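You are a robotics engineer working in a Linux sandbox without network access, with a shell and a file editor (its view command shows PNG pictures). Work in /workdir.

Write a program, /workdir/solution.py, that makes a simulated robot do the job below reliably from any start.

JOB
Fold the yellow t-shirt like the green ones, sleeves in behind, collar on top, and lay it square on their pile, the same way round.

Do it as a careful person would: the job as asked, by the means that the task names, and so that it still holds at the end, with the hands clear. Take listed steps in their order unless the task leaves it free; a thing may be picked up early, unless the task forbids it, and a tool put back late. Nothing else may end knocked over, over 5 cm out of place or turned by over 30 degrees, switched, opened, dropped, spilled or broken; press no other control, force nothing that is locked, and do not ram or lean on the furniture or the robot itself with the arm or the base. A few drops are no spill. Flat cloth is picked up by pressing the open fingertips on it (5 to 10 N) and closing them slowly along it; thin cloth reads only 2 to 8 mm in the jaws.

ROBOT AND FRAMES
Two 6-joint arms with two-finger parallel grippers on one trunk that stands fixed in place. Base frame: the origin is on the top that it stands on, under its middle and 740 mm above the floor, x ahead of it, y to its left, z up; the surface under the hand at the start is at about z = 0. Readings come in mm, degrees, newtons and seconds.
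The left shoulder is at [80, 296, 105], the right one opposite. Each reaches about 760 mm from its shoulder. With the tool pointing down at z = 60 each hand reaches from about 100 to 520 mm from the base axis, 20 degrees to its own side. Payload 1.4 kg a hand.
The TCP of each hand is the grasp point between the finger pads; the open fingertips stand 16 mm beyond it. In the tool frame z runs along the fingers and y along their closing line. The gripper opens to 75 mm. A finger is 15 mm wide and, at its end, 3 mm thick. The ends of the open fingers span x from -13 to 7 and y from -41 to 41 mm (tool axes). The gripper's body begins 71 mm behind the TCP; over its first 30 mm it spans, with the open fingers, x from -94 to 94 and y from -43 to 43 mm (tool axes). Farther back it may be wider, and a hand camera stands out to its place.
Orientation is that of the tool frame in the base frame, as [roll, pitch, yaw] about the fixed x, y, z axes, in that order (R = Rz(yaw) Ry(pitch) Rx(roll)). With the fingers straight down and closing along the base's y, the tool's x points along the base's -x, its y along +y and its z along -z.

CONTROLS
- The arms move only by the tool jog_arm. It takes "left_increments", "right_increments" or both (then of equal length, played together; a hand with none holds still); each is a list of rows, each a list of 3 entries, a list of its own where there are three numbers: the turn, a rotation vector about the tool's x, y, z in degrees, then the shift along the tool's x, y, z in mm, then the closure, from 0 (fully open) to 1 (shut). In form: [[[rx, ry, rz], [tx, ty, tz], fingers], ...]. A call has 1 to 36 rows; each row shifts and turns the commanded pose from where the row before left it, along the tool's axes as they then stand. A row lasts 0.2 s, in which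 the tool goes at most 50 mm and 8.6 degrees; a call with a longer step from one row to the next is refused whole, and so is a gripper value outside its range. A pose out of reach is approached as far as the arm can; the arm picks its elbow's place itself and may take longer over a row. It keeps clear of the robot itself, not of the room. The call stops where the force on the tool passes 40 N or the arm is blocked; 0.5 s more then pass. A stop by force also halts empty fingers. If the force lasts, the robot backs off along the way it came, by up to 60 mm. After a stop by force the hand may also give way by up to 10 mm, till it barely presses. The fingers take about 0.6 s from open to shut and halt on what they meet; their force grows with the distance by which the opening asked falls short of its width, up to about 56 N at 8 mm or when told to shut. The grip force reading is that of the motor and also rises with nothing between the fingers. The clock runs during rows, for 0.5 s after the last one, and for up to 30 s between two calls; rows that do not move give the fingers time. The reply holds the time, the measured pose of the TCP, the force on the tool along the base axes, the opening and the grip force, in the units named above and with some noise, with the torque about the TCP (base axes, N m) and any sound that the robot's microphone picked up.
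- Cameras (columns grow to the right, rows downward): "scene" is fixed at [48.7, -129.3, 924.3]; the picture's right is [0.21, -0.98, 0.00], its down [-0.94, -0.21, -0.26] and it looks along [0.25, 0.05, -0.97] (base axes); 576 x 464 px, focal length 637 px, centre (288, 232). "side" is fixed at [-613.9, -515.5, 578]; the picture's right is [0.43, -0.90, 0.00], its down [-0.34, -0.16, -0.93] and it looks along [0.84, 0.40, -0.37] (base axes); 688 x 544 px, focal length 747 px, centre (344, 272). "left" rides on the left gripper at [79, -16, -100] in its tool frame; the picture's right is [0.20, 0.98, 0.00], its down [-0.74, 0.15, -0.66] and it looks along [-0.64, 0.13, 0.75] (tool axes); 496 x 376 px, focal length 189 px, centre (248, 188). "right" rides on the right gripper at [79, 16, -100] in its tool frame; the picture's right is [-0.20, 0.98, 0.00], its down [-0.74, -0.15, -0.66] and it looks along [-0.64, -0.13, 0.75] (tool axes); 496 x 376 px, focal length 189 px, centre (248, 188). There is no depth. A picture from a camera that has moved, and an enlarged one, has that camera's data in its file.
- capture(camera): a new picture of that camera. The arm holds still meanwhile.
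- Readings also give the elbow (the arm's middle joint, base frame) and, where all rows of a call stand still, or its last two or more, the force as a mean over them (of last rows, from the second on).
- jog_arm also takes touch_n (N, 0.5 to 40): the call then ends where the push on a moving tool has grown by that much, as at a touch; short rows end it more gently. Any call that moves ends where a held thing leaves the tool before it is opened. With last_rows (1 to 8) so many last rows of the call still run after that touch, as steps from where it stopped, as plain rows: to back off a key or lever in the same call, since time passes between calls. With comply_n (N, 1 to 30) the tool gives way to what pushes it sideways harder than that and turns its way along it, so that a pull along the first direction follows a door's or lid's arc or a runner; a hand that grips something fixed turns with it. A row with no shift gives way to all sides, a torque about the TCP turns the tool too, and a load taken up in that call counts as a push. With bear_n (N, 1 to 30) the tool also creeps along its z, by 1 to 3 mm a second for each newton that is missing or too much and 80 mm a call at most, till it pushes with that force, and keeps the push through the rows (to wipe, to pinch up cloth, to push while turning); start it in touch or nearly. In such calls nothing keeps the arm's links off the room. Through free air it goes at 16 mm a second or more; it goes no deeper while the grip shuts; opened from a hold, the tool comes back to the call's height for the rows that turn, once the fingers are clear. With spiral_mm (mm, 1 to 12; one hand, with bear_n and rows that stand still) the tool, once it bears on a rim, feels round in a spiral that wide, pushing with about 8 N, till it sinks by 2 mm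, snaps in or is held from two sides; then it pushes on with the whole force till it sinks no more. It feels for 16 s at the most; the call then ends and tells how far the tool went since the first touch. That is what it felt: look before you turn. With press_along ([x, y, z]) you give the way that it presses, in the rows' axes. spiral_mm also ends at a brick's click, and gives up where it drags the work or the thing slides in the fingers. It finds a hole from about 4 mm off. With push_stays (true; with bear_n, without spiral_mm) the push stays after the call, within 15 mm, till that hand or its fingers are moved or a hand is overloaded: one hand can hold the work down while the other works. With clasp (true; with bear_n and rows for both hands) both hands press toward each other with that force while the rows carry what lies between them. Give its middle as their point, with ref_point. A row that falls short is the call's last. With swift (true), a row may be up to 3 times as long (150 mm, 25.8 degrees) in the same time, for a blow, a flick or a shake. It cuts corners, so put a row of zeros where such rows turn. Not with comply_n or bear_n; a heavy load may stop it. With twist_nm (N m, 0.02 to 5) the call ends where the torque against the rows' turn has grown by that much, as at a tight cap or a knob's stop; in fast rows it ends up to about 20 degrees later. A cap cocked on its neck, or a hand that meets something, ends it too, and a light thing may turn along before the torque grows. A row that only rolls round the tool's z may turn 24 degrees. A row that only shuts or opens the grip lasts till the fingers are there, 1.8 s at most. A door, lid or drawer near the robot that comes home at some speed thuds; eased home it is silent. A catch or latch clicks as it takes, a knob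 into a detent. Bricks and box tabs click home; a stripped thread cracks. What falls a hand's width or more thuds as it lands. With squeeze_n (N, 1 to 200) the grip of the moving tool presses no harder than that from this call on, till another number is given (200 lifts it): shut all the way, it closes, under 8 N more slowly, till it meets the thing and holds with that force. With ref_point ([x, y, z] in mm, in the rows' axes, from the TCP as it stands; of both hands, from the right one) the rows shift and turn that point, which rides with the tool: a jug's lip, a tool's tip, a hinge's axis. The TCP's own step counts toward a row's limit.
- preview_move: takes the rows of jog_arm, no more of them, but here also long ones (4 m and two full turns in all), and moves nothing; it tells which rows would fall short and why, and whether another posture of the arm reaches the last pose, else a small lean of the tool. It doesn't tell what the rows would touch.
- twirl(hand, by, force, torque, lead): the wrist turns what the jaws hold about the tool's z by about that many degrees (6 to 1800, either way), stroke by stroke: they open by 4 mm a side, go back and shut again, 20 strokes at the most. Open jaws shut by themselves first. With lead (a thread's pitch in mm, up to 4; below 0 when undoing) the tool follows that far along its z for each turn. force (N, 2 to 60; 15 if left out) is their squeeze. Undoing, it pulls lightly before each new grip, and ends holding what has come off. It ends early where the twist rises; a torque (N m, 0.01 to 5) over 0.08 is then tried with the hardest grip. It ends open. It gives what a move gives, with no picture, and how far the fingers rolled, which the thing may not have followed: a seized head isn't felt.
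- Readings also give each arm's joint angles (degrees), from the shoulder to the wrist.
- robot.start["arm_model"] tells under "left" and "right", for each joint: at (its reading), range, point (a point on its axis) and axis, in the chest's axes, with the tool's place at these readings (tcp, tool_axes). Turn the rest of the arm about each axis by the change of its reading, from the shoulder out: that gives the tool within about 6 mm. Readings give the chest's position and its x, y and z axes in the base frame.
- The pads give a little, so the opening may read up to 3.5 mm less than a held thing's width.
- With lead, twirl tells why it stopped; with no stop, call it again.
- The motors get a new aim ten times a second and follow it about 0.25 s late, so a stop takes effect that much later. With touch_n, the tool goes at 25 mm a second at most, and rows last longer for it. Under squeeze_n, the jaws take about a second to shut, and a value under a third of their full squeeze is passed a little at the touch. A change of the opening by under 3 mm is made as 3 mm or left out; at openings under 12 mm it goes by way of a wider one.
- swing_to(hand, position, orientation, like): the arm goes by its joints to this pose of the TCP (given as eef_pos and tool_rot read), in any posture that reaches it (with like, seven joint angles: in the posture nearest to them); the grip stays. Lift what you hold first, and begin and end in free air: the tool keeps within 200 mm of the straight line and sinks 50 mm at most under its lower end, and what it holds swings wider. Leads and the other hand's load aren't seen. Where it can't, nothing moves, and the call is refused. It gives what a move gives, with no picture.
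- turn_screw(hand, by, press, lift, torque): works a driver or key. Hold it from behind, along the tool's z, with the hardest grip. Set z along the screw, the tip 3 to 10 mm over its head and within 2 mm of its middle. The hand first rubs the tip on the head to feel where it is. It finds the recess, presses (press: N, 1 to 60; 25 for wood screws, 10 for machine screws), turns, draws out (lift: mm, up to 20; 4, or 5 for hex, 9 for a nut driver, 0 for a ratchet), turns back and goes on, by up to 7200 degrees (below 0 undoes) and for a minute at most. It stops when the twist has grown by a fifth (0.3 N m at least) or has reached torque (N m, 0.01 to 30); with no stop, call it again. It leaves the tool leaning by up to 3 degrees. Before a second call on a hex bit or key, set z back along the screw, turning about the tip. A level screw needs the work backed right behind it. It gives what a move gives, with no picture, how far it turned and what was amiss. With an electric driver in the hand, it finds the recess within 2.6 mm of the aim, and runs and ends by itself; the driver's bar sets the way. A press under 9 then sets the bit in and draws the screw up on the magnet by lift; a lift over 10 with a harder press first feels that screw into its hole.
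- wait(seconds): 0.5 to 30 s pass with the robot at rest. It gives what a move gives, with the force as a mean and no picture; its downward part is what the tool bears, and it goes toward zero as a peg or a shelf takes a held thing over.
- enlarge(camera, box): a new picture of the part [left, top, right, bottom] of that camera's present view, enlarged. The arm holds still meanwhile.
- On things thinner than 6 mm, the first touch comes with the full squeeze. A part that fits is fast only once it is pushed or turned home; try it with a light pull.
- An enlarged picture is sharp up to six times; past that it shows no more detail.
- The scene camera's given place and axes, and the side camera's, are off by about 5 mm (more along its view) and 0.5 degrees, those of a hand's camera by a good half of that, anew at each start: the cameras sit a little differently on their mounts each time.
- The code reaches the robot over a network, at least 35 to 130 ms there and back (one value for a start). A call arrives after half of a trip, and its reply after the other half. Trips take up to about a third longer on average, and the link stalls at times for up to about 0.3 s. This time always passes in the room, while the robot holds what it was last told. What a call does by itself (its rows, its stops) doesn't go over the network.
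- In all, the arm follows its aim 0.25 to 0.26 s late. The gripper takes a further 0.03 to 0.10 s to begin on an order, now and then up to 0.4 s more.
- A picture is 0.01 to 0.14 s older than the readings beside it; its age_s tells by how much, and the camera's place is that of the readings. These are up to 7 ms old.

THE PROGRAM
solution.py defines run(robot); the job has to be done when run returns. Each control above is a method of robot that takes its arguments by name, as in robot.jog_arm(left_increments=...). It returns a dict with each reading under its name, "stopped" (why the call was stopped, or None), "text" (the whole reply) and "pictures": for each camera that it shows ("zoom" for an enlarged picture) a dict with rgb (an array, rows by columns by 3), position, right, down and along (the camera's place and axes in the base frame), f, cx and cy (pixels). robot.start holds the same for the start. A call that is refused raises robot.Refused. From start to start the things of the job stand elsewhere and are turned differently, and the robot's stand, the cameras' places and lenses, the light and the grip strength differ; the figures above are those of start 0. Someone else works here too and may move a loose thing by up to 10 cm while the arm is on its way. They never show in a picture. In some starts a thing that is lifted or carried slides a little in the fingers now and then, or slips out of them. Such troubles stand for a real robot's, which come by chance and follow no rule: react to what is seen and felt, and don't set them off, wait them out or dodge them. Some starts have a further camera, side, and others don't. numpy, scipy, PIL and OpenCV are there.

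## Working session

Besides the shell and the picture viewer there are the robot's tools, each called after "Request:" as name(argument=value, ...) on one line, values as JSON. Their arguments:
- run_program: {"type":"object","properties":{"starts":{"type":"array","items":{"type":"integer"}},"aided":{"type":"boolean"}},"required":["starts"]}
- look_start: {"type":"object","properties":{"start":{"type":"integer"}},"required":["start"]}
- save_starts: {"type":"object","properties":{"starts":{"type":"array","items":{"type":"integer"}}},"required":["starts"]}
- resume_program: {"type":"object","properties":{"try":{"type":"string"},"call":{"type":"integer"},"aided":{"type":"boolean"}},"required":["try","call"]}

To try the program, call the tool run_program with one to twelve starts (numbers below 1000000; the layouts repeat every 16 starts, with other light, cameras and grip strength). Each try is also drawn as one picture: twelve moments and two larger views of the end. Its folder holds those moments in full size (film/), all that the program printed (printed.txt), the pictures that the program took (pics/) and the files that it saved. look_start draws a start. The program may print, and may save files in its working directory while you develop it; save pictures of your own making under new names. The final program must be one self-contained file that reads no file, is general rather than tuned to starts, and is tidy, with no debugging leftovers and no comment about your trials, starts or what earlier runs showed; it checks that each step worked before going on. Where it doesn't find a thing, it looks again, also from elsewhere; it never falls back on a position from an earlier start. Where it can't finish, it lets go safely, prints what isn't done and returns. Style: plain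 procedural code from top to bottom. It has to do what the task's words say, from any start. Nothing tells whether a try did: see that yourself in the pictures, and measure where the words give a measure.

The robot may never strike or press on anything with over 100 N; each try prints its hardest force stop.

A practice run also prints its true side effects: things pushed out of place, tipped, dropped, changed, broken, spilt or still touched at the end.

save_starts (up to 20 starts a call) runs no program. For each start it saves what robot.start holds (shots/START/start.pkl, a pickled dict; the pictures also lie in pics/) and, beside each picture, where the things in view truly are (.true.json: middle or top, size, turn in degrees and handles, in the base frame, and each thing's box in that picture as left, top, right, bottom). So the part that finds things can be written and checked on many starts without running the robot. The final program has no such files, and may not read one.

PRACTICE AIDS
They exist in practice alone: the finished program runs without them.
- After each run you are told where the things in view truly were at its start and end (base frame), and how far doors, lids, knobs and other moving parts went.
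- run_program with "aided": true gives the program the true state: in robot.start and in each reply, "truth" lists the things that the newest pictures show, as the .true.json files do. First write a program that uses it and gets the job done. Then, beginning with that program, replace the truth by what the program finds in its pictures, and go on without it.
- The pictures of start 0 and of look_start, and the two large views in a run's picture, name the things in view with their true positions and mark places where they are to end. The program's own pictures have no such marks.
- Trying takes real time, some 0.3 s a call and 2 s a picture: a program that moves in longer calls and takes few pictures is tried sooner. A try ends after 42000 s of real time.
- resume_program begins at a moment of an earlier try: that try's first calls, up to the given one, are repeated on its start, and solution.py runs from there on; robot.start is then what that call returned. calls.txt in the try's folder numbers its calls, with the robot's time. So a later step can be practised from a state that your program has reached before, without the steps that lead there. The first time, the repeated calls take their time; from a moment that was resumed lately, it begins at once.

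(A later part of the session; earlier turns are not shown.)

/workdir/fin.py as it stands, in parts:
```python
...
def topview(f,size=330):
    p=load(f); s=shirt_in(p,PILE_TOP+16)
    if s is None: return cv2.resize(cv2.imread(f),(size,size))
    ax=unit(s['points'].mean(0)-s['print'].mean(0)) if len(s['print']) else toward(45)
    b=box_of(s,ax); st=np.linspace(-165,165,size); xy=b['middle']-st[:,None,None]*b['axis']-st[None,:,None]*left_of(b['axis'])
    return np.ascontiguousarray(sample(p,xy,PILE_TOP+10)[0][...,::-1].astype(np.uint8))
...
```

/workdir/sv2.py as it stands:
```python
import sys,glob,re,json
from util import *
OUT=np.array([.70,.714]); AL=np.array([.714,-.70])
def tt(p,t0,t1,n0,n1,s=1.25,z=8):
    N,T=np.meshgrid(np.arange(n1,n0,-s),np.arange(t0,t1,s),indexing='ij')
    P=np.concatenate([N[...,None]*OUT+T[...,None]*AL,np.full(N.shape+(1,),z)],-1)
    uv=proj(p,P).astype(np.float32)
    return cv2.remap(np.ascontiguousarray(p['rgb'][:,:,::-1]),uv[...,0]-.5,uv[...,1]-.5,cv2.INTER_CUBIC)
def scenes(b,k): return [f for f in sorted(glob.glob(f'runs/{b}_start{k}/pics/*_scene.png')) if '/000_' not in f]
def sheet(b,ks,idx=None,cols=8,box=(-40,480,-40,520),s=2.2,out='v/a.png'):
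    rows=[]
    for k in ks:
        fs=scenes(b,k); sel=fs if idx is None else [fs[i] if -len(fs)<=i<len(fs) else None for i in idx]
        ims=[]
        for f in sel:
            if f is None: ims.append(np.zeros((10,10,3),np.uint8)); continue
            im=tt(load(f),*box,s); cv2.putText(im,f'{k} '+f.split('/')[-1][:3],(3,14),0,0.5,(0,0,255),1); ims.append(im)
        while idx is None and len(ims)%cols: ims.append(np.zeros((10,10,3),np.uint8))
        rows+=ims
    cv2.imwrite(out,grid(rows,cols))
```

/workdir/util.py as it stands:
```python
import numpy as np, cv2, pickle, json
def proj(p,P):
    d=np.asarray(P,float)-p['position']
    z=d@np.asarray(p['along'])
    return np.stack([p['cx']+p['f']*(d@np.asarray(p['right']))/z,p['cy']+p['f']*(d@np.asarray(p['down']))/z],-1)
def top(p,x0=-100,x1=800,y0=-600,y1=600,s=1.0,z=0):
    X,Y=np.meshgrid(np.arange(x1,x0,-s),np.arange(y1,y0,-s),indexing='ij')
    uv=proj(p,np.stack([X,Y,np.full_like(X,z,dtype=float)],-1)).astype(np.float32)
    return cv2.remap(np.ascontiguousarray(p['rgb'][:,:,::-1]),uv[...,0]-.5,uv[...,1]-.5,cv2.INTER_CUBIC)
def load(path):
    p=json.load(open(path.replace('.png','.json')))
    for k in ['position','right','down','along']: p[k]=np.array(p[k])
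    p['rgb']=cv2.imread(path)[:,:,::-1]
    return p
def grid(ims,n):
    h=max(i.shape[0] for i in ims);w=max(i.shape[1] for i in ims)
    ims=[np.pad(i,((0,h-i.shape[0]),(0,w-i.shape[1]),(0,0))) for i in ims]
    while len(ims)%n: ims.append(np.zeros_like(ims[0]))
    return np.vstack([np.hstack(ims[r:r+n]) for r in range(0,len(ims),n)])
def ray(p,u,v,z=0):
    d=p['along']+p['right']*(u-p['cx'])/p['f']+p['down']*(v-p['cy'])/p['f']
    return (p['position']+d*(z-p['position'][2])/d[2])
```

```bash
cd /workdir; sed -n 1345,1690p solution.py
```

```text
        if not move(robot, {"right": [at(along, height, lag)]}, speed=120.0):
            break
        off = (at(along, height) - measured("right"))[:3]
        lag = np.clip(lag + 0.6 * off + min(off[2] + 2.0, 0.0) * UP, -22.0, 22.0)
    along = (measured("right") - touch)[:2] @ way
    move(robot, {"right": [at(along - 25.0, 30.0), at(along - 25.0, 130.0)]})
    return middle + max(along + front, 0.0) * way


# ---------------------------------------------------------------- onto the pile
# The folded shirt is hung by the corners of its collar's end and laid on the pile, crease first.

CORNER = 80.0
SET_BACK = {"left": 8.0, "right": 17.0}
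STRETCH = {"left": np.array([-1.0, 13.0]), "right": np.array([1.0, -21.0])}
SIDE_SEEN = 7.0
PRINT_ASIDE = 9.0


def view_of(xy, aside=(0.0, 0.0), radius=165.0):
    """The pose from which the right hand's camera sees all round a place, as nearly from above it, or so far aside, as it can."""
    steps = np.arange(-200.0, 201.0, 40.0)
    over = xy + aside
    ranges = (over[0] + steps, over[1] + steps, np.arange(230.0, 451.0, 55.0), np.arange(15.0, 76.0, 15.0), np.arange(-45.0, 46.0, 15.0),
              np.arange(-105.0, 106.0, 35.0), (opening(14.0),))
    poses = np.stack(np.meshgrid(*ranges, indexing="ij"), -1).reshape(-1, 7)
    axes, lens = axes_of("right", poses), room["right lens"]
    rim = np.array([[*(xy + radius * toward(a)), PILE_TOP] for a in np.arange(0.0, 360.0, 30.0)])
    pixels, depth = project(lens, (rim - poses[:, None, :3]) @ axes)
    column, row = np.abs(pixels[..., 0] - lens["cx"]), pixels[..., 1] - lens["cy"]
    seen = (depth > 50.0) & (column < lens["cx"] - 20.0) & (row > 15.0 - lens["cy"]) & (row < np.minimum(1.3 * column - 55.0, 70.0))
    sight = poses[:, :3] + axes @ lens["position"] - [*over, PILE_TOP]
    cost = 25.0 * (~seen).sum(1) + np.degrees(np.arccos(sight[:, 2] / np.linalg.norm(sight, axis=1)))
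    poses = poses[np.argsort(cost + 0.02 * np.abs(poses[:, 5]) + 0.05 * np.abs(poses[:, 4]))[:10000]]
    return poses[np.argmax(slack("right", poses) >= 4.0)]


def look_from(robot, pose):
    """A picture of the right hand's camera from a pose."""
    move(robot, {"right": route_to("right", pose, 150.0)}, speed=300.0, rest=2)
    return picture_of(robot, "right")


def set_right(robot, middle, axis):
    """The pile's middle as the right hand finds it from close above the right corner of its crease, or None."""
    to_middle, found = PILE_CORNER @ frame_of(axis), None
    axes = Rot.from_euler("z", heading(axis) - 90.0, degrees=True).as_matrix() @ DOWN
    for _ in range(3):
        pose = pose_of("right", np.array([*(middle - 0.5 * to_middle), PILE_TOP + 50.0]), axes, opening(14.0))
        corner = pile_corner(look_from(robot, tipped("right", pose, -to_middle, 25.0)), measured("right")[:3], axis)
        if corner is None or np.linalg.norm(corner + to_middle - middle) > 100.0:
            break
        found, guess, middle = corner + to_middle, middle, corner + to_middle
        if np.linalg.norm(found - guess) < 30.0:
            break
    return found


def find_pile(robot, *guesses):
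    """The pile, with the pose from which it was seen from above."""
    for guess in guesses + (spot(590.0, 60.0), spot(600.0, -130.0), spot(600.0, 250.0), spot(400.0, 100.0)):
        for _ in range(3):
            pose = view_of(guess)
            picture, tips = look_from(robot, pose), measured("right")[:3]
            pile = pile_in(picture, tips)
            if pile is None:
                break
            if pile["sure"] and np.linalg.norm(pile["middle"] - guess) < 70.0:
                closer = pile_in(picture, tips, set_right(robot, pile["middle"], pile["axis"]))
                return {**(closer if closer["sure"] else pile), "view": pose}
            guess = pile["middle"]
    raise Unfinished("the pile of green t-shirts can't be seen")


def holds_at(hand, seam, point, axis, slant):
    """Poses that hold a corner of the collar's end while the shirt trails from it at a slant; and their costs.

    seam is the line, in the tool's axes, along which the cloth leaves the fingers; it may bend about this line."""
    poses = np.array([[*point, tilt, lean, 0.0, 1.0] for tilt in np.arange(-20.0, 111.0, 4.0) for lean in np.arange(-12.0, 61.0, 4.0)])
    down, inward = -np.array([*toward(slant)[1] * axis, toward(slant)[0]]), np.array([*-SIDE[hand] * left_of(axis), 0.0])
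    ahead, along = frame_of(toward(CORNER)) @ [down, inward]
    seen = along @ axes_of(hand, poses)
    poses[:, 5] = np.clip(wrap(np.degrees(np.arctan2(seen[:, 1], seen[:, 0])) - heading(seam)), -135.0, 25.0)
    poses = np.vstack([changed(np.zeros(7), spin=roll) + poses for roll in (0.0, 15.0, 30.0)])
    axes = axes_of(hand, poses)
    off = axes @ seam - along
    cost = (off ** 2).sum(1) - axes[:, :, 2] @ (0.5 * ahead - {"left": 0.3, "right": 1.6}[hand] * UP)
    cost -= 3.0 * np.minimum(slack(hand, poses) - 1.0, 0.0)
    best = np.argsort(cost)[np.arange(30) ** 2]
    return poses[best], cost[best]


def best_pair(left, right):
    """Of poses with costs for the left hand and for the right, the best two that keep the arms apart."""
    i, j = np.indices((len(left[0]), len(right[0]))).reshape(2, -1)
    best = np.argmin(left[1][i] + right[1][j] - 0.1 * np.minimum(arms_apart(left[0][i], right[0][j]) - 32.0, 0.0))
    return {"left": left[0][i[best]], "right": right[0][j[best]]}


def laying_routes(held, box, pile):
    """Routes that hang the folded shirt from its collar's end, and lay it on the pile, crease first.

    The crease is set down a little beyond its place and drawn there, so that the shirt lies taut.
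    If the shirt has been laid on this pile before, the aim makes up for how far it has missed."""
    miss = np.mean(room["misses"], axis=0)
    axis, middle = toward(heading(pile["axis"]) - miss[2]), pile["middle"] + ([0.0, 8.0] - miss[:2]) @ frame_of(pile["axis"])
    places = {h: frame_of(box["axis"]) @ (hold[:2] - box["middle"]) + STRETCH[h] for h, hold in held.items()}
    length = 0.5 * (box["size"][0] + places["left"][0] + places["right"][0])
    longer = 0.5 * (places["left"][0] - places["right"][0])
    farthest = max(reach("left", middle + (places["left"] - [back, 0.0]) @ frame_of(axis)) for back in (0.0, length))
    beyond = np.array([-12.0, 11.0]) @ frame_of(axis)
    middle = middle - np.clip(farthest - 780.0, 0.0, 14.0) * toward(facing("left", middle))
    turn, low, high = wrap(heading(axis) - heading(box["axis"])), PILE_TOP + 30.0, PILE_TOP + length + 25.0
    ways = corner_ways(box["axis"], CORNER)
    seams = {h: -SIDE[h] * left_of(ways[h]) @ axes_of(h, hold)[0, :2] for h, hold in held.items()}

    def step(at, way, back, z, slant):
        choices = []
        for hand, side in SIDE.items():
            up, ahead = side * longer * (toward(slant) - [0.0, 1.0])
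            xy = at + (places[hand] + [ahead - back, 0.0]) @ frame_of(way)
            choices.append(holds_at(hand, seams[hand], [*xy, max(z + up, low + 0.45 * droop_of(hand, xy))], way, slant))
        return best_pair(*choices)

    pairs = [{h: changed(hold, z=24.0) for h, hold in held.items()}, step(box["middle"], box["axis"], 35.0, 100.0, 45.0),
             step(box["middle"], box["axis"], 120.0, 175.0, 0.0)]
    pairs += [step((1.0 - s) * box["middle"] + s * (middle + beyond), toward(heading(box["axis"]) + s * turn), back, high, 0.0)
              for s, back in ((0.0, 150.0), (0.5, 150.0), (1.0, length + 6.0))]
    pairs += [step(middle + share * beyond, axis, share * length, low + rise * (high - low), slant)
              for share, rise, slant in ((1.01, 0.82, 0.0), (0.57, 0.52, 25.0), (0.19, 0.16, 60.0), (0.0, 0.0, 80.0))]
    return {h: [pair[h] for pair in pairs] for h in SIDE}


def take_pack(robot, pack):
    """Pinches the folded shirt at the two corners where its shoulders lie on its hem. Returns the holds, or None.

    With the hands leaned outward, their outer fingers scoop up the lowest layer too."""
    axis, ways = pack["axis"], corner_ways(pack["axis"], CORNER)
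    frame, grips, depths = {"hem": pack["middle"], "axis": axis}, {}, {}
    for hand, side in SIDE.items():
        hem = pack["hems"][hand]
        station = np.clip(hem[0], 0.5 * pack["size"][0] - 68.0, 0.5 * pack["size"][0] - 35.0) - SET_BACK[hand]
        edge = side_edge(pack, frame, side, [station])[0]
        depths[hand] = np.clip(edge - side * hem[1] + 32.0, 36.0, 48.0)
        grip = grips_for({hand: (places_on(frame, station, side * edge) - depths[hand] * ways[hand], heading(ways[hand]), 0.0)}, 2.0)
        if grip is None:
            return None
        grips[hand] = [tipped(hand, grip[hand], ways[hand], 16.0)]
    grips = {h: route[0] for h, route in leaned_apart(grips, 30.0).items()}
    held = take_hold(robot, grips, {h: -way for h, way in ways.items()}, depths, max(depths.values()) + 16.0, 4.0, -8.0 * axis)
    return held and {h: hold for h, (hold, _) in held.items()}


def lay_on_pile(robot, pack, pile):
    """Carries the folded shirt to the pile and lays it down there. False if the hands lose it or get no hold."""
    shirt = look(robot)
    pack = {**pack, **shirt, **box_of(shirt, pack["axis"])}
    held = take_pack(robot, pack)
    if held is None:
        return False
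    routes = laying_routes(held, pack, pile)
    if not carry(robot, {h: route[:3] for h, route in routes.items()}, 200.0):
        return False
    if not carry(robot, {h: route[3:6] for h, route in routes.items()}, 200.0, rest=1):
        return False
    if not set_down(robot, {h: route[6:] for h, route in routes.items()}, 150.0):
        return False
    away = {"left": -40.0 * toward(facing("left", aim["left"])), "right": 14.0 * corner_ways(pile["axis"], CORNER)["right"]}
    let_go(robot, away, gap=28.0, stay=True)
    let_go(robot, hands=["left"])
    return True


def shirt_on(robot, pile):
    """The yellow shirt with its box, and how far the green shows beyond that, as seen from above the pile; or None."""
    picture = drooped(look_from(robot, pile["view"]), measured("right")[:3], pile["droop"])
    shirt = shirt_in(picture, PILE_TOP + 16.0)
    if shirt is None:
        return None
    box, (colours, shown) = box_of(shirt, pile["axis"]), sample(picture, GRID, PILE_TOP)
    green = GRID[ndimage.binary_opening(np.logical_and(*green_mask(colours, shown & on_table(GRID))))]
    beyond = (np.abs((green - box["middle"]) @ frame_of(box["axis"]).T) - 0.5 * box["size"]).max(1)
    return {**shirt, **box, "green": np.sort(np.append(np.zeros(80), beyond[beyond < 140.0]))[-80]}


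def sticks_out(robot, pile):
    """Whether anything of the shirt hangs out on the pile's right side, which the view from above hides."""
    frame = frame_of(pile["axis"])
    view = view_of(pile["middle"] + np.array([0.0, -70.0]) @ frame, np.array([-60.0, -160.0]) @ frame, 120.0)
    shirt = shirt_in(look_from(robot, view), PILE_TOP + 16.0)
    if shirt is None:
        return False
    stations = np.arange(-140.0, 141.0, 4.0)
    edge = -edges_along(shirt["points"], pile["middle"], pile["axis"], stations)[:, 0]
    stations, edge = stations[np.isfinite(edge)], edge[np.isfinite(edge)]
    if len(edge) < 20:
        return False
    slope = np.clip(np.median((edge[15:] - edge[:-15]) / 60.0), -0.2, 0.2)
    bulge = edge - slope * stations - np.median(edge - slope * stations)
    return bulge.max() > 17.0


def miss_of(shirt, pile):
    """How far the shirt lies from the pile's middle, toward the collar and to the left, and by how much it is turned."""
    return np.append(frame_of(pile["axis"]) @ (shirt["middle"] - pile["middle"]), wrap(heading(shirt["axis"]) - heading(pile["axis"])))


def fault_of(shirt, pile, margin):
    """What is wrong with the way the shirt lies on the pile, or None. The margin loosens the limits by so many mm."""
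    if shirt is None or np.linalg.norm(shirt["middle"] - pile["middle"]) > 100.0:
        return "the t-shirt is not on the pile"
    edges = np.percentile((shirt["points"] - pile["middle"]) @ frame_of(pile["axis"]).T, [0.1, 99.9], axis=0)
    turn = abs(miss_of(shirt, pile)[2])
    to_collar = frame_of(shirt["axis"]) @ (shirt["middle"] - shirt["print"].mean(0)) if face_up(shirt) else np.zeros(2)
    if to_collar[0] < 10.0 or turn > 20.0:
        return "the t-shirt is not the same way round as the others"
    if (shirt["size"] < FOLDED - [20.0, 14.0] - margin).any() or (edges[1] - edges[0] > FOLDED + [19.0, 19.0 + SIDE_SEEN] + margin).any():
        return "the t-shirt is not folded to the size of the others"
    if shirt["fill"] < 0.92 - 0.01 * margin or shirt["out"] > 13.0 + 0.5 * margin or shirt["wrinkles"] > 0.0358 + 0.001 * margin:
        return "the t-shirt is not folded neatly"
    if abs(to_collar[1] - PRINT_ASIDE) > 18.0 + margin:
        return "the t-shirt's collar is not in the middle"
    if (np.abs(np.abs(edges) - 0.5 * FOLDED) > 20.0 + margin).any() or turn > 7.0 + 0.3 * margin or shirt["green"] > 22.0 + margin:
        return "the t-shirt does not lie square on the pile"
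    return None


def take_off(robot, shirt, pile):
    """Lifts the shirt off the pile, as far as it lies on it, and draws it out on the table."""
    local = (shirt["points"] - pile["middle"]) @ frame_of(pile["axis"]).T
    inside = ndimage.binary_erosion(shirt["mask"], iterations=10)[shirt["mask"]]
    above = inside & (np.abs(local) < 0.5 * FOLDED - 35.0).all(1)
    if above.any():
        xy = shirt["points"][above][np.argmax(local[above] @ [1.0, 1.0])]
        grips = grips_for({"right": (xy, facing("right", xy) + 90.0, 45.0)}, PILE_TOP + 10.0)
        if take_hold(robot, grips, {"right": -pile["axis"]}) and carry(robot, {"right": [held_at("right", xy, 400.0)]}, 200.0):
            draw_out(robot)


def bring_near(robot):
    """Finds the pile and, if the left hand can't reach over it, slides it nearer. Returns it as it stands then."""
    pile = room["pile"] = find_pile(robot, *([room["pile"]["middle"]] if "pile" in room else []))
    room.setdefault("home", pile)
    for _ in range(3):
        if left_reach(pile["middle"], pile["axis"]) > FAR:
            room["pile"] = {**pile, "middle": slide_pile(robot, pile["middle"], pile["axis"], step_nearer(pile), 5.0)}
            pile = room["pile"] = find_pile(robot, room["pile"]["middle"])
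    let_go(robot)
    return pile


def from_home():
    return np.linalg.norm(room["pile"]["middle"] - room["home"]["middle"]) if "home" in room else 0.0


def put_back(robot, shirt):
    """Slides the pile back to where it stood. A shirt that lies neatly on it shows where it gets to, and is returned as seen there."""
    home = room["home"]
    for tolerance in (24.0, 36.0, 42.0):
        if from_home() < tolerance:
            break
        pile, middle, before = room["pile"], room["pile"]["middle"], shirt
        for step in steps_home(pile, home["middle"])[1]:
            middle = slide_pile(robot, middle, pile["axis"], step, 20.0)
        room["pile"] = {**home, "middle": middle, "axis": pile["axis"]}
        shirt = before and shirt_on(robot, room["pile"])
        if shirt:
            room["pile"]["middle"] = pile["middle"] + shirt["middle"] - before["middle"]
            room["pile"]["axis"] = toward(heading(pile["axis"]) + heading(shirt["axis"]) - heading(before["axis"]))
    return shirt


def stack_up(robot, pack):
    """Puts the folded shirt on the pile, and the pile back in its place if it lies well.

    Returns the shirt as it is seen then, and what is wrong with it. It is judged more strictly while much time is left."""
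    pile = bring_near(robot)
    if not lay_on_pile(robot, pack, pile):
        let_go(robot)
    shirt, margin = shirt_on(robot, pile), np.interp(last["time"] / PATIENCE, [0.15, 0.75], [0.0, 6.0])
    fault = fault_of(shirt, pile, margin)
    if fault is None and sticks_out(robot, pile):
        fault = "a part of the t-shirt sticks out"
    if fault is None:
        shirt = put_back(robot, shirt)
        return shirt, fault_of(shirt, room["pile"], margin + 14.0)
    if shirt and shirt["fill"] > 0.9 and (np.abs(miss_of(shirt, pile)) < [35.0, 35.0, 14.0]).all():
        room["misses"].append(np.mean(room["misses"], axis=0) + miss_of(shirt, pile))
    return shirt, fault


# ---------------------------------------------------------------- the job

def get_ready(robot):
    """Takes in how the arms and the cameras stand, and clears the view of the table."""
    last.update(robot.start)
    room.clear()
    room["misses"] = [np.zeros(3)]
    for hand in SIDE:
        aim[hand] = measured(hand)
    pictures = robot.start["pictures"]
    room["scene error"] = scene_error(pictures["scene"])
    axes, picture = axes_of("right", aim["right"])[0], pictures["right"]
    room["right lens"] = {**picture, "position": (np.asarray(picture["position"], float) - aim["right"][:3]) @ axes,
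                          **{k: np.asarray(picture[k], float) @ axes for k in ("right", "down", "along")}}
    let_go(robot)


def do_job(robot):
    """Spreads, folds and stacks the shirt; begins again from the table while the result is not neat."""
    while True:
        pack = fold_up(robot, *spread_out(robot))
        shirt, fault = stack_up(robot, pack) if pack else (None, "the t-shirt is not folded neatly on the table")
        if fault is None:
            return
        if last["time"] > PATIENCE - 300.0:
            raise Unfinished(fault)
        print(f"Beginning again at {last['time']:.0f} s: {fault}")
        if shirt:
            take_off(robot, shirt, room["pile"])
        if not holds("right"):
            let_go(robot)


def run(robot):
    get_ready(robot)
    try:
        do_job(robot)
        print("The t-shirt lies folded on the pile.")
    except Unfinished as why:
        print("Not done:", why)
        let_go(robot)
        if "home" in room:
            put_back(robot, None)
    if from_home() > 48.0:
        print("Not done: the pile is not back in its place")
    let_go(robot)
```

Request:
run_program(starts=[400,401,402,403,404,405,406,407,408,409,410,411])

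```text
start 400: the program ran to its end; ended at 1739 s after 991 calls; force stops 0; side effects: none; picture: runs/055_start400/film.png
truly, at the start (base frame, mm): yellow stamped t-shirt middle [228.0, -173.0, 30.0], its own corners (two of the hem, then the upper outer ends) [[195.0, -189.0, 2.0], [161.0, -141.0, 2.0], [174.0, -181.0, 23.0], [252.0, -148.0, 2.0]], the middle of its top edge [207.0, -104.0, 2.0], 21% lying open; folded green t-shirt middle [449.0, -400.0, 31.0], turned -61.0 degrees; folded green t-shirt middle [455.0, -392.0, 10.0], turned -63.0 degrees
truly, at the end (base frame, mm): yellow stamped t-shirt middle [448.0, -405.0, 56.0], its own corners (two of the hem, then the upper outer ends) [[515.0, -343.0, 50.0], [508.0, -374.0, 50.0], [481.0, -434.0, 54.0], [424.0, -360.0, 56.0]], the middle of its top edge [544.0, -340.0, 49.0], 26% lying open; folded green t-shirt middle [447.0, -392.0, 31.0], turned -57.0 degrees; folded green t-shirt middle [454.0, -386.0, 10.0], turned -60.0 degrees
Beginning again at 184 s: the t-shirt is not the same way round as the others
Beginning again at 410 s: the t-shirt is not folded to the size of the others
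Beginning again at 612 s: the t-shirt is not folded neatly
Beginning again at 907 s: the t-shirt is not on the pile
Beginning again at 1127 s: the t-shirt does not lie square on the pile
Beginning again at 1424 s: the t-shirt is not folded neatly on the table
The t-shirt lies folded on the pile.

start 401: the program ran to its end; ended at 2194 s after 1244 calls; force stops 0; side effects: none; picture: runs/055_start401/film.png
truly, at the start (base frame, mm): yellow stamped t-shirt middle [228.0, -173.0, 30.0], its own corners (two of the hem, then the upper outer ends) [[195.0, -189.0, 2.0], [161.0, -141.0, 2.0], [174.0, -181.0, 23.0], [252.0, -148.0, 2.0]], the middle of its top edge [207.0, -104.0, 2.0], 21% lying open; folded green t-shirt middle [397.0, -492.0, 31.0], turned -24.0 degrees; folded green t-shirt middle [397.0, -480.0, 10.0], turned -27.0 degrees
truly, at the end (base frame, mm): yellow stamped t-shirt middle [325.0, 42.0, 15.0], its own corners (two of the hem, then the upper outer ends) [[363.0, 126.0, 10.0], [391.0, 66.0, 12.0], [380.0, 77.0, 8.0], [287.0, 103.0, 15.0]], the middle of its top edge [407.0, 126.0, 2.0], 28% lying open; folded green t-shirt middle [391.0, -475.0, 10.0], turned -27.0 degrees; folded green t-shirt middle [405.0, -524.0, 31.0], turned -26.0 degrees
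Beginning again at 125 s: the t-shirt is not folded neatly on the table
Beginning again at 672 s: the t-shirt does not lie square on the pile
Beginning again at 1035 s: the t-shirt is not folded to the size of the others
Beginning again at 1402 s: the t-shirt is not folded neatly on the table
Beginning again at 1646 s: the t-shirt is not folded neatly on the table
Not done: the pile of green t-shirts can't be seen

start 402: the program ran to its end; ended at 1148 s after 587 calls; force stops 0; side effects: none; picture: runs/055_start402/film.png
truly, at the start (base frame, mm): yellow stamped t-shirt middle [228.0, -173.0, 30.0], its own corners (two of the hem, then the upper outer ends) [[195.0, -189.0, 2.0], [161.0, -141.0, 2.0], [174.0, -181.0, 23.0], [252.0, -148.0, 2.0]], the middle of its top edge [207.0, -104.0, 2.0], 21% lying open; folded green t-shirt middle [500.0, -366.0, 31.0], turned -57.0 degrees; folded green t-shirt middle [508.0, -360.0, 10.0], turned -60.0 degrees
truly, at the end (base frame, mm): yellow stamped t-shirt middle [487.0, -369.0, 58.0], its own corners (two of the hem, then the upper outer ends) [[540.0, -314.0, 49.0], [534.0, -356.0, 53.0], [543.0, -368.0, 64.0], [483.0, -313.0, 54.0]], the middle of its top edge [555.0, -298.0, 43.0], 26% lying open; folded green t-shirt middle [496.0, -353.0, 31.0], turned -53.0 degrees; folded green t-shirt middle [506.0, -354.0, 10.0], turned -58.0 degrees
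Beginning again at 332 s: the t-shirt is not the same way round as the others
The t-shirt lies folded on the pile.

start 403: the program ran to its end; ended at 336 s after 201 calls; force stops 1, the hardest at 40 N; side effects: none; picture: runs/055_start403/film.png
truly, at the start (base frame, mm): yellow stamped t-shirt middle [228.0, -173.0, 30.0], its own corners (two of the hem, then the upper outer ends) [[195.0, -189.0, 2.0], [161.0, -141.0, 2.0], [174.0, -181.0, 23.0], [252.0, -148.0, 2.0]], the middle of its top edge [207.0, -104.0, 2.0], 21% lying open; folded green t-shirt middle [450.0, -426.0, 31.0], turned -71.0 degrees; folded green t-shirt middle [453.0, -417.0, 10.0], turned -73.0 degrees
truly, at the end (base frame, mm): yellow stamped t-shirt middle [440.0, -427.0, 56.0], its own corners (two of the hem, then the upper outer ends) [[508.0, -384.0, 57.0], [502.0, -418.0, 53.0], [486.0, -450.0, 50.0], [458.0, -389.0, 50.0]], the middle of its top edge [539.0, -395.0, 43.0], 27% lying open; folded green t-shirt middle [450.0, -426.0, 31.0], turned -71.0 degrees; folded green t-shirt middle [453.0, -417.0, 10.0], turned -73.0 degrees
Beginning again at 124 s: the t-shirt is not folded neatly on the table
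The t-shirt lies folded on the pile.

start 404: the program ran to its end; ended at 223 s after 121 calls; force stops 0; side effects: none; picture: runs/055_start404/film.png
truly, at the start (base frame, mm): yellow stamped t-shirt middle [228.0, -173.0, 30.0], its own corners (two of the hem, then the upper outer ends) [[195.0, -189.0, 2.0], [161.0, -141.0, 2.0], [174.0, -181.0, 23.0], [252.0, -148.0, 2.0]], the middle of its top edge [207.0, -104.0, 2.0], 21% lying open; folded green t-shirt middle [472.0, -367.0, 31.0], turned -62.0 degrees; folded green t-shirt middle [478.0, -359.0, 10.0], turned -64.0 degrees
truly, at the end (base frame, mm): yellow stamped t-shirt middle [469.0, -357.0, 56.0], its own corners (two of the hem, then the upper outer ends) [[536.0, -286.0, 56.0], [551.0, -379.0, 56.0], [511.0, -392.0, 51.0], [462.0, -298.0, 51.0]], the middle of its top edge [568.0, -297.0, 43.0], 28% lying open; folded green t-shirt middle [474.0, -367.0, 31.0], turned -65.0 degrees; folded green t-shirt middle [478.0, -359.0, 10.0], turned -64.0 degrees
The t-shirt lies folded on the pile.

start 405: the program ran to its end; ended at 3279 s after 1789 calls; force stops 0; side effects: none; picture: runs/055_start405/film.png
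truly, at the start (base frame, mm): yellow stamped t-shirt middle [228.0, -173.0, 30.0], its own corners (two of the hem, then the upper outer ends) [[195.0, -189.0, 2.0], [161.0, -141.0, 2.0], [174.0, -181.0, 23.0], [252.0, -148.0, 2.0]], the middle of its top edge [207.0, -104.0, 2.0], 21% lying open; folded green t-shirt middle [474.0, -321.0, 31.0], turned -73.0 degrees; folded green t-shirt middle [477.0, -312.0, 10.0], turned -76.0 degrees
truly, at the end (base frame, mm): yellow stamped t-shirt middle [467.0, -323.0, 59.0], its own corners (two of the hem, then the upper outer ends) [[531.0, -270.0, 67.0], [523.0, -315.0, 49.0], [517.0, -338.0, 50.0], [437.0, -310.0, 51.0]], the middle of its top edge [570.0, -274.0, 43.0], 28% lying open; folded green t-shirt middle [474.0, -322.0, 31.0], turned -73.0 degrees; folded green t-shirt middle [478.0, -313.0, 10.0], turned -75.0 degrees
Beginning again at 183 s: the t-shirt is not folded neatly on the table
Beginning again at 724 s: the t-shirt does not lie square on the pile
Beginning again at 1010 s: the t-shirt is not folded to the size of the others
Beginning again at 1511 s: the t-shirt is not folded to the size of the others
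Beginning again at 2055 s: the t-shirt is not the same way round as the others
Beginning again at 2544 s: the t-shirt does not lie square on the pile
Beginning again at 2842 s: the t-shirt is not the same way round as the others
The t-shirt lies folded on the pile.

start 406: the program ran to its end; ended at 229 s after 150 calls; force stops 1, the hardest at 40 N; side effects: none; picture: runs/055_start406/film.png
truly, at the start (base frame, mm): yellow stamped t-shirt middle [228.0, -173.0, 30.0], its own corners (two of the hem, then the upper outer ends) [[195.0, -189.0, 2.0], [161.0, -141.0, 2.0], [174.0, -181.0, 23.0], [252.0, -148.0, 2.0]], the middle of its top edge [207.0, -104.0, 2.0], 21% lying open; folded green t-shirt middle [525.0, -378.0, 31.0], turned -11.0 degrees; folded green t-shirt middle [524.0, -370.0, 10.0], turned -14.0 degrees
truly, at the end (base frame, mm): yellow stamped t-shirt middle [552.0, -403.0, 56.0], its own corners (two of the hem, then the upper outer ends) [[566.0, -326.0, 52.0], [598.0, -340.0, 49.0], [581.0, -408.0, 51.0], [522.0, -367.0, 52.0]], the middle of its top edge [586.0, -294.0, 43.0], 27% lying open; folded green t-shirt middle [546.0, -382.0, 31.0], turned -16.0 degrees; folded green t-shirt middle [542.0, -368.0, 10.0], turned -16.0 degrees
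The t-shirt lies folded on the pile.

start 407: the program ran to its end; ended at 226 s after 146 calls; force stops 0; side effects: none; picture: runs/055_start407/film.png
truly, at the start (base frame, mm): yellow stamped t-shirt middle [228.0, -173.0, 30.0], its own corners (two of the hem, then the upper outer ends) [[195.0, -189.0, 2.0], [161.0, -141.0, 2.0], [174.0, -181.0, 23.0], [252.0, -148.0, 2.0]], the middle of its top edge [207.0, -104.0, 2.0], 21% lying open; folded green t-shirt middle [406.0, -432.0, 31.0], turned -29.0 degrees; folded green t-shirt middle [404.0, -417.0, 10.0], turned -31.0 degrees
truly, at the end (base frame, mm): yellow stamped t-shirt middle [409.0, -443.0, 56.0], its own corners (two of the hem, then the upper outer ends) [[436.0, -361.0, 53.0], [468.0, -393.0, 54.0], [461.0, -443.0, 51.0], [360.0, -426.0, 51.0]], the middle of its top edge [453.0, -353.0, 43.0], 26% lying open; folded green t-shirt middle [412.0, -437.0, 31.0], turned -31.0 degrees; folded green t-shirt middle [408.0, -426.0, 10.0], turned -32.0 degrees
The t-shirt lies folded on the pile.

start 408: the program ran to its end; ended at 1783 s after 988 calls; force stops 0; side effects: none; picture: runs/055_start408/film.png
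truly, at the start (base frame, mm): yellow stamped t-shirt middle [228.0, -173.0, 30.0], its own corners (two of the hem, then the upper outer ends) [[195.0, -189.0, 2.0], [161.0, -141.0, 2.0], [174.0, -181.0, 23.0], [252.0, -148.0, 2.0]], the middle of its top edge [207.0, -104.0, 2.0], 21% lying open; folded green t-shirt middle [475.0, -325.0, 31.0], turned -52.0 degrees; folded green t-shirt middle [485.0, -320.0, 10.0], turned -54.0 degrees
truly, at the end (base frame, mm): yellow stamped t-shirt middle [464.0, -320.0, 58.0], its own corners (two of the hem, then the upper outer ends) [[484.0, -300.0, 64.0], [544.0, -311.0, 47.0], [455.0, -353.0, 50.0], [486.0, -248.0, 61.0]], the middle of its top edge [546.0, -248.0, 46.0], 25% lying open; folded green t-shirt middle [472.0, -320.0, 31.0], turned -50.0 degrees; folded green t-shirt middle [482.0, -317.0, 10.0], turned -54.0 degrees
Beginning again at 318 s: the t-shirt is not on the pile
Beginning again at 761 s: the t-shirt is not folded neatly on the table
Beginning again at 1304 s: the t-shirt is not folded neatly on the table
The t-shirt lies folded on the pile.

start 409: the program ran to its end; ended at 3132 s after 1626 calls; force stops 0; side effects: none; picture: runs/055_start409/film.png
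truly, at the start (base frame, mm): yellow stamped t-shirt middle [228.0, -173.0, 30.0], its own corners (two of the hem, then the upper outer ends) [[195.0, -189.0, 2.0], [161.0, -141.0, 2.0], [174.0, -181.0, 23.0], [252.0, -148.0, 2.0]], the middle of its top edge [207.0, -104.0, 2.0], 21% lying open; folded green t-shirt middle [524.0, -372.0, 31.0], turned -68.0 degrees; folded green t-shirt middle [528.0, -362.0, 10.0], turned -71.0 degrees
truly, at the end (base frame, mm): yellow stamped t-shirt middle [519.0, -366.0, 58.0], its own corners (two of the hem, then the upper outer ends) [[568.0, -293.0, 60.0], [580.0, -371.0, 60.0], [569.0, -396.0, 53.0], [515.0, -343.0, 46.0]], the middle of its top edge [613.0, -319.0, 43.0], 27% lying open; folded green t-shirt middle [519.0, -354.0, 31.0], turned -60.0 degrees
Beginning again at 207 s: the t-shirt is not folded neatly on the table
Beginning again at 658 s: the t-shirt does not lie square on the pile
Beginning again at 1124 s: the t-shirt is not folded neatly on the table
Beginning again at 1315 s: the t-shirt is not folded neatly
Beginning again at 1970 s: the t-shirt is not the same way round as the others
Beginning again at 2230 s: the t-shirt is not folded neatly on the table
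Beginning again at 2489 s: the t-shirt is not folded neatly on the table
The t-shirt lies folded on the pile.

start 410: the program ran to its end; ended at 3318 s after 1680 calls; force stops 0; side effects: none; picture: runs/055_start410/film.png
truly, at the start (base frame, mm): yellow stamped t-shirt middle [228.0, -173.0, 30.0], its own corners (two of the hem, then the upper outer ends) [[195.0, -189.0, 2.0], [161.0, -141.0, 2.0], [174.0, -181.0, 23.0], [252.0, -148.0, 2.0]], the middle of its top edge [207.0, -104.0, 2.0], 21% lying open; folded green t-shirt middle [470.0, -387.0, 31.0], turned -26.0 degrees; folded green t-shirt middle [469.0, -374.0, 10.0], turned -28.0 degrees
truly, at the end (base frame, mm): yellow stamped t-shirt middle [333.0, 7.0, 7.0], its own corners (two of the hem, then the upper outer ends) [[377.0, 270.0, 10.0], [507.0, 112.0, 20.0], [295.0, -136.0, 10.0], [197.0, 83.0, 7.0]], the middle of its top edge [191.0, -135.0, 2.0], 72% lying open; folded green t-shirt middle [469.0, -385.0, 31.0], turned -38.0 degrees; folded green t-shirt middle [467.0, -365.0, 10.0], turned -36.0 degrees
Beginning again at 219 s: the t-shirt does not lie square on the pile
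Beginning again at 564 s: the t-shirt does not lie square on the pile
Beginning again at 1396 s: the t-shirt is not folded neatly
Beginning again at 1664 s: the t-shirt is not folded neatly
Beginning again at 2464 s: the t-shirt does not lie square on the pile
Beginning again at 2842 s: the t-shirt is not the same way round as the others
Not done: the t-shirt would not spread out flat

start 411: the program ran to its end; ended at 234 s after 141 calls; force stops 0; side effects: none; picture: runs/055_start411/film.png
truly, at the start (base frame, mm): yellow stamped t-shirt middle [228.0, -173.0, 30.0], its own corners (two of the hem, then the upper outer ends) [[195.0, -189.0, 2.0], [161.0, -141.0, 2.0], [174.0, -181.0, 23.0], [252.0, -148.0, 2.0]], the middle of its top edge [207.0, -104.0, 2.0], 21% lying open; folded green t-shirt middle [469.0, -441.0, 31.0], turned -32.0 degrees; folded green t-shirt middle [468.0, -425.0, 10.0], turned -35.0 degrees
truly, at the end (base frame, mm): yellow stamped t-shirt middle [463.0, -448.0, 56.0], its own corners (two of the hem, then the upper outer ends) [[495.0, -378.0, 55.0], [523.0, -407.0, 52.0], [504.0, -444.0, 50.0], [518.0, -456.0, 61.0]], the middle of its top edge [520.0, -362.0, 43.0], 26% lying open; folded green t-shirt middle [473.0, -431.0, 31.0], turned -43.0 degrees; folded green t-shirt middle [477.0, -409.0, 10.0], turned -42.0 degrees
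The t-shirt lies folded on the pile.
```

```bash
cd /workdir; cp solution.py sol_055.py; cp -r parts parts_055; ls runs/055_start400 runs/055_start400/film; ls runs/055_start400/pics | tail -8; cat fin.py; cat L.py
```

```text
runs/055_start400:
calls.txt
film
film.png
pics
printed.txt
solution.py

runs/055_start400/film:
00_0s.png
01_530s.png
02_930s.png
03_1072s.png
04_1331s.png
05_1373s.png
06_1444s.png
07_1576s.png
08_1634s.png
09_1656s.png
10_1682s.png
11_1739s.png
985_left.json
985_left.png
990_right.json
990_right.png
993_scene.json
993_scene.png
998_scene.json
998_scene.png
from L import *
from sv2 import tt
import sys
def log(*a): pass
def topview(f,size=330):
    p=load(f); s=shirt_in(p,PILE_TOP+16)
    if s is None: return cv2.resize(cv2.imread(f),(size,size))
    ax=unit(s['points'].mean(0)-s['print'].mean(0)) if len(s['print']) else toward(45)
    b=box_of(s,ax); st=np.linspace(-165,165,size); xy=b['middle']-st[:,None,None]*b['axis']-st[None,:,None]*left_of(b['axis'])
    return np.ascontiguousarray(sample(p,xy,PILE_TOP+10)[0][...,::-1].astype(np.uint8))
if __name__=='__main__':
    cols=int(sys.argv[2]); ims=[]; size=min(2000//cols,340)
    for a in sys.argv[3:]:
        if a.isdigit():
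            while len(ims)%cols: ims.append(np.zeros((size,size,3),np.uint8))
            d=f'runs/{sys.argv[1]}_start{a}'; continue
        f=glob.glob(f"{d}/pics/{a[:3]}_{dict(s='scene',S='scene',W='scene',r='right',l='left',z='zoom',v='right')[a[3]]}.png")[0]
        im={'s':lambda: tt(load(f),50,380,70,400,330/size),'S':lambda: tt(load(f),-30,470,-20,480,500/size),'W':lambda: tt(load(f),-100,600,-130,570,700/size),'v':lambda: topview(f,size)}.get(a[3],lambda: cv2.resize(cv2.imread(f)[:300,80:420] if a[3] in 'rl' else cv2.imread(f),(size,size)))()
        cv2.putText(im,d.split('start')[1]+' '+a,(3,16),0,0.55,(0,0,255),2); ims.append(im[:size,:size])
    cv2.imwrite('v/a.png',grid(ims,cols))
import glob,re,pickle,json,numpy as np,cv2
from util import load,grid,top
exec(''.join(open(f).read() for f in sorted(glob.glob('/workdir/parts/[0-7]*.py'))))
def log(*a): print(*a)
def start(i): return pickle.load(open(f'/workdir/shots/{i}/start.pkl','rb'))
def zooms(run): return sorted(glob.glob(f'/workdir/runs/{run}/pics/*zoom.png'))
```

View /workdir/runs/055_start401/film.png

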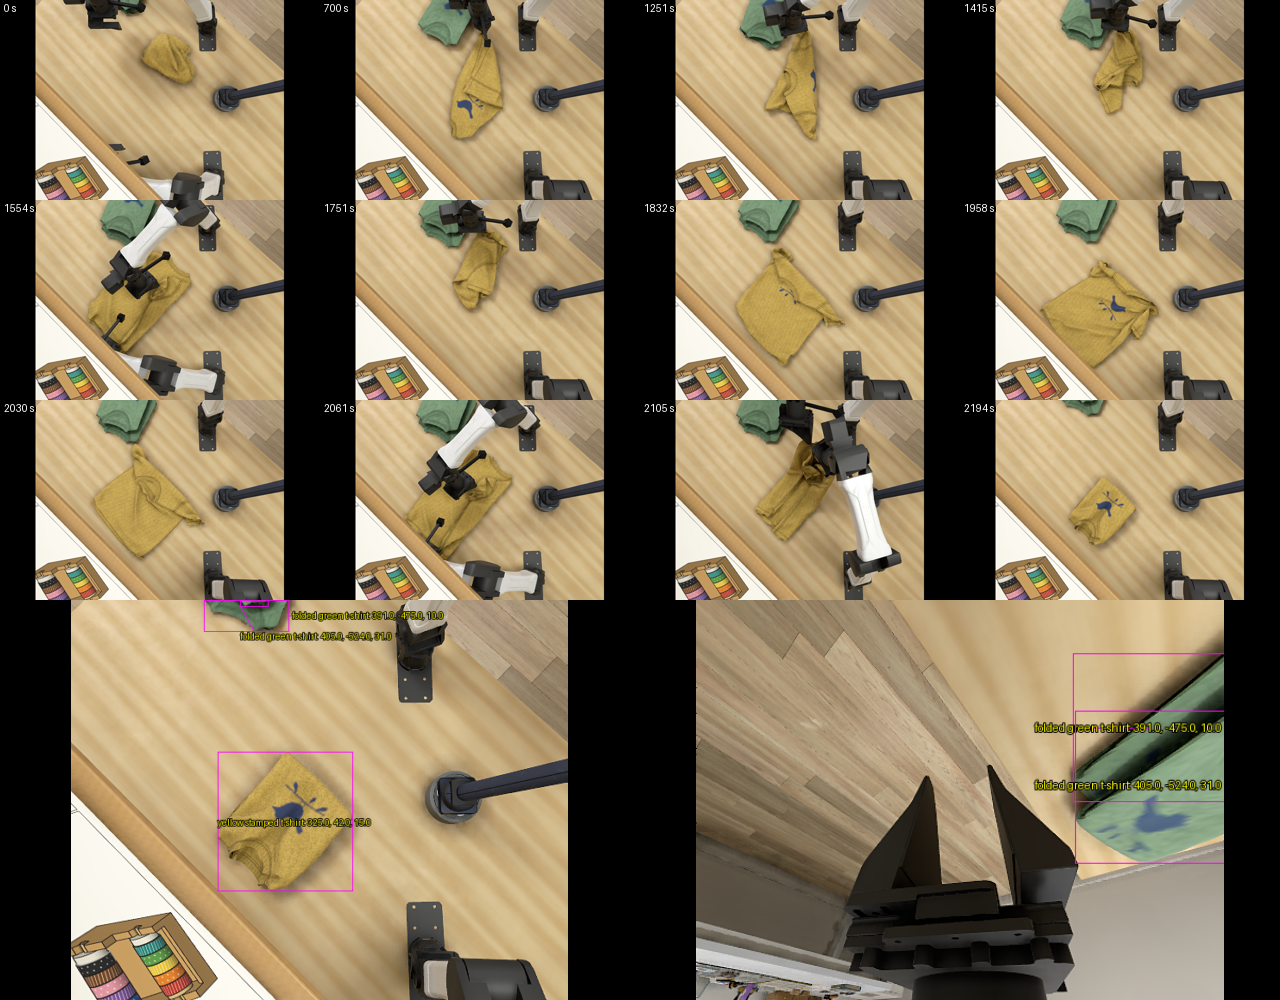

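```bash
cd /workdir; for d in runs/055_start4*; do echo $d $(stat -c %y $d/solution.py | cut -c12-19) $(stat -c %y $d/film.png | cut -c12-19) $(ls $d/pics/*_right.png | sort -t/ -k4 -n | tail -4 | xargs -n1 basename); done; tail -12 runs/055_start404/calls.txt | cut -c1-200; cat tr.py
```

```text
runs/055_start400 02:56:47 00:00:00 1010_right.png 1012_right.png 1022_right.png 1024_right.png
runs/055_start401 02:56:47 00:00:00 1246_right.png 1248_right.png 1250_right.png 1252_right.png
runs/055_start402 02:56:46 00:00:00 604_right.png 607_right.png 617_right.png 619_right.png
runs/055_start403 02:56:55 00:00:00 206_right.png 208_right.png 222_right.png 225_right.png
runs/055_start404 02:56:56 00:00:00 121_right.png 127_right.png 141_right.png 143_right.png
runs/055_start405 02:56:47 00:00:00 1805_right.png 1808_right.png 1818_right.png 1820_right.png
runs/055_start406 02:56:55 00:00:00 136_right.png 148_right.png 150_right.png 175_right.png
runs/055_start407 02:56:56 00:00:00 131_right.png 144_right.png 146_right.png 169_right.png
runs/055_start408 02:56:53 00:00:00 1006_right.png 1009_right.png 1019_right.png 1021_right.png
runs/055_start409 02:56:55 00:00:00 1640_right.png 1646_right.png 1658_right.png 1660_right.png
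runs/055_start410 02:56:47 00:00:00 1489_right.png 1491_right.png 1497_right.png 1507_right.png
runs/055_start411 02:56:47 00:00:00 127_right.png 140_right.png 142_right.png 165_right.png
110 198.3 s jog_arm
111 201.7 s jog_arm
112 204.2 s jog_arm
113 205.4 s jog_arm
114 206.7 s jog_arm
115 208.1 s jog_arm
116 211.7 s jog_arm
117 213.8 s jog_arm
118 213.9 s capture
119 218.9 s jog_arm
120 219.0 s capture
121 222.7 s jog_arm
# tr.py BATCHGLOB: on-pile measure against truth
import glob,re,json,sys,numpy as np
np.set_printoptions(suppress=True,linewidth=200)
for d in sorted(glob.glob(f'runs/{sys.argv[1]}_*')):
    L=open(d+'/log.txt').read().split('\n'); g=None; tr=None; seen=set(); x=None
    for i,l in enumerate(L):
        if l.startswith('   green'):
            c=json.loads(l[9:].split(']')[0]+']')
            if c[2]>20: g=(np.array(c[:2]),float(l.split(']')[1].split()[0]))
        if l.startswith('   truth'): tr=(i,json.loads(l.split()[1]))
        if l.startswith('PILE'): x=np.array([float(v) for v in l.split('[')[1].split(']')[0].split()])
        if l.startswith('FINAL') and tr and i-tr[0]<6 and tr[0] not in seen:
            seen.add(tr[0]); a=np.radians(g[1]); F=np.array([[np.cos(a),np.sin(a)],[-np.sin(a),np.cos(a)]])
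            C=(np.array(tr[1][4])[:,:2]-g[0])@F.T; N=(np.array(tr[1][1])[:2]-g[0])@F.T
            C=C[np.argsort(C[:,0])]; cr=C[:2][np.argsort(C[:2,1])]; co=C[2:][np.argsort(C[2:,1])]
            print(d[5:].replace('start',''),l[6:].split('green')[0],'| crease',cr.round().astype(int).tolist(),'collar',co.round().astype(int).tolist(),'neck',N.round(),'top',tr[1][3],'pile err',((x[:2]-g[0])@F.T).round(),round(x[2]-g[1]))
```

```bash
cd /workdir; stat -c '%y %n' runs/055_start4*/printed.txt runs/055_start4*/calls.txt runs/055_start4* | cut -c12-19,36- | sort | awk 'NR%1==0' | head -40
python - <<'E'
from fin import *
ims=[]
for k in [400,402,403,404,405,406,407,408,409,411]:
    d=f'runs/055_start{k}'
    fs=sorted(glob.glob(d+'/pics/*_right.png'),key=lambda f:int(f.split('/')[-1].split('_')[0]))
    slid=k in(406,407,411)
    f=fs[-1] if slid else fs[-2]
    im=topview(f,400); cv2.putText(im,str(k),(3,18),0,0.6,(0,0,255),2); ims.append(im)
cv2.imwrite('v/a.png',grid(ims,5))
E
```

```text
00:00:00 runs/055_start400/calls.txt
00:00:00 runs/055_start401/calls.txt
00:00:00 runs/055_start402/calls.txt
00:00:00 runs/055_start403/calls.txt
00:00:00 runs/055_start404/calls.txt
00:00:00 runs/055_start405/calls.txt
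00:00:00 runs/055_start406/calls.txt
00:00:00 runs/055_start407/calls.txt
00:00:00 runs/055_start408/calls.txt
00:00:00 runs/055_start409/calls.txt
00:00:00 runs/055_start410/calls.txt
00:00:00 runs/055_start411/calls.txt
03:26:05 runs/055_start406/printed.txt
03:26:19 runs/055_start411/printed.txt
03:26:21 runs/055_start406
03:26:35 runs/055_start411
03:26:46 runs/055_start407/printed.txt
03:27:02 runs/055_start407
03:27:50 runs/055_start404/printed.txt
03:28:06 runs/055_start404
03:40:57 runs/055_start403/printed.txt
03:41:15 runs/055_start403
05:07:33 runs/055_start402/printed.txt
05:08:23 runs/055_start402
06:20:52 runs/055_start400/printed.txt
06:22:01 runs/055_start400
06:39:07 runs/055_start408/printed.txt
06:40:24 runs/055_start408
06:49:01 runs/055_start401/printed.txt
06:50:52 runs/055_start401
08:21:06 runs/055_start409/printed.txt
08:23:14 runs/055_start409
08:36:28 runs/055_start410/printed.txt
08:38:29 runs/055_start410
08:53:31 runs/055_start405/printed.txt
08:55:51 runs/055_start405
```

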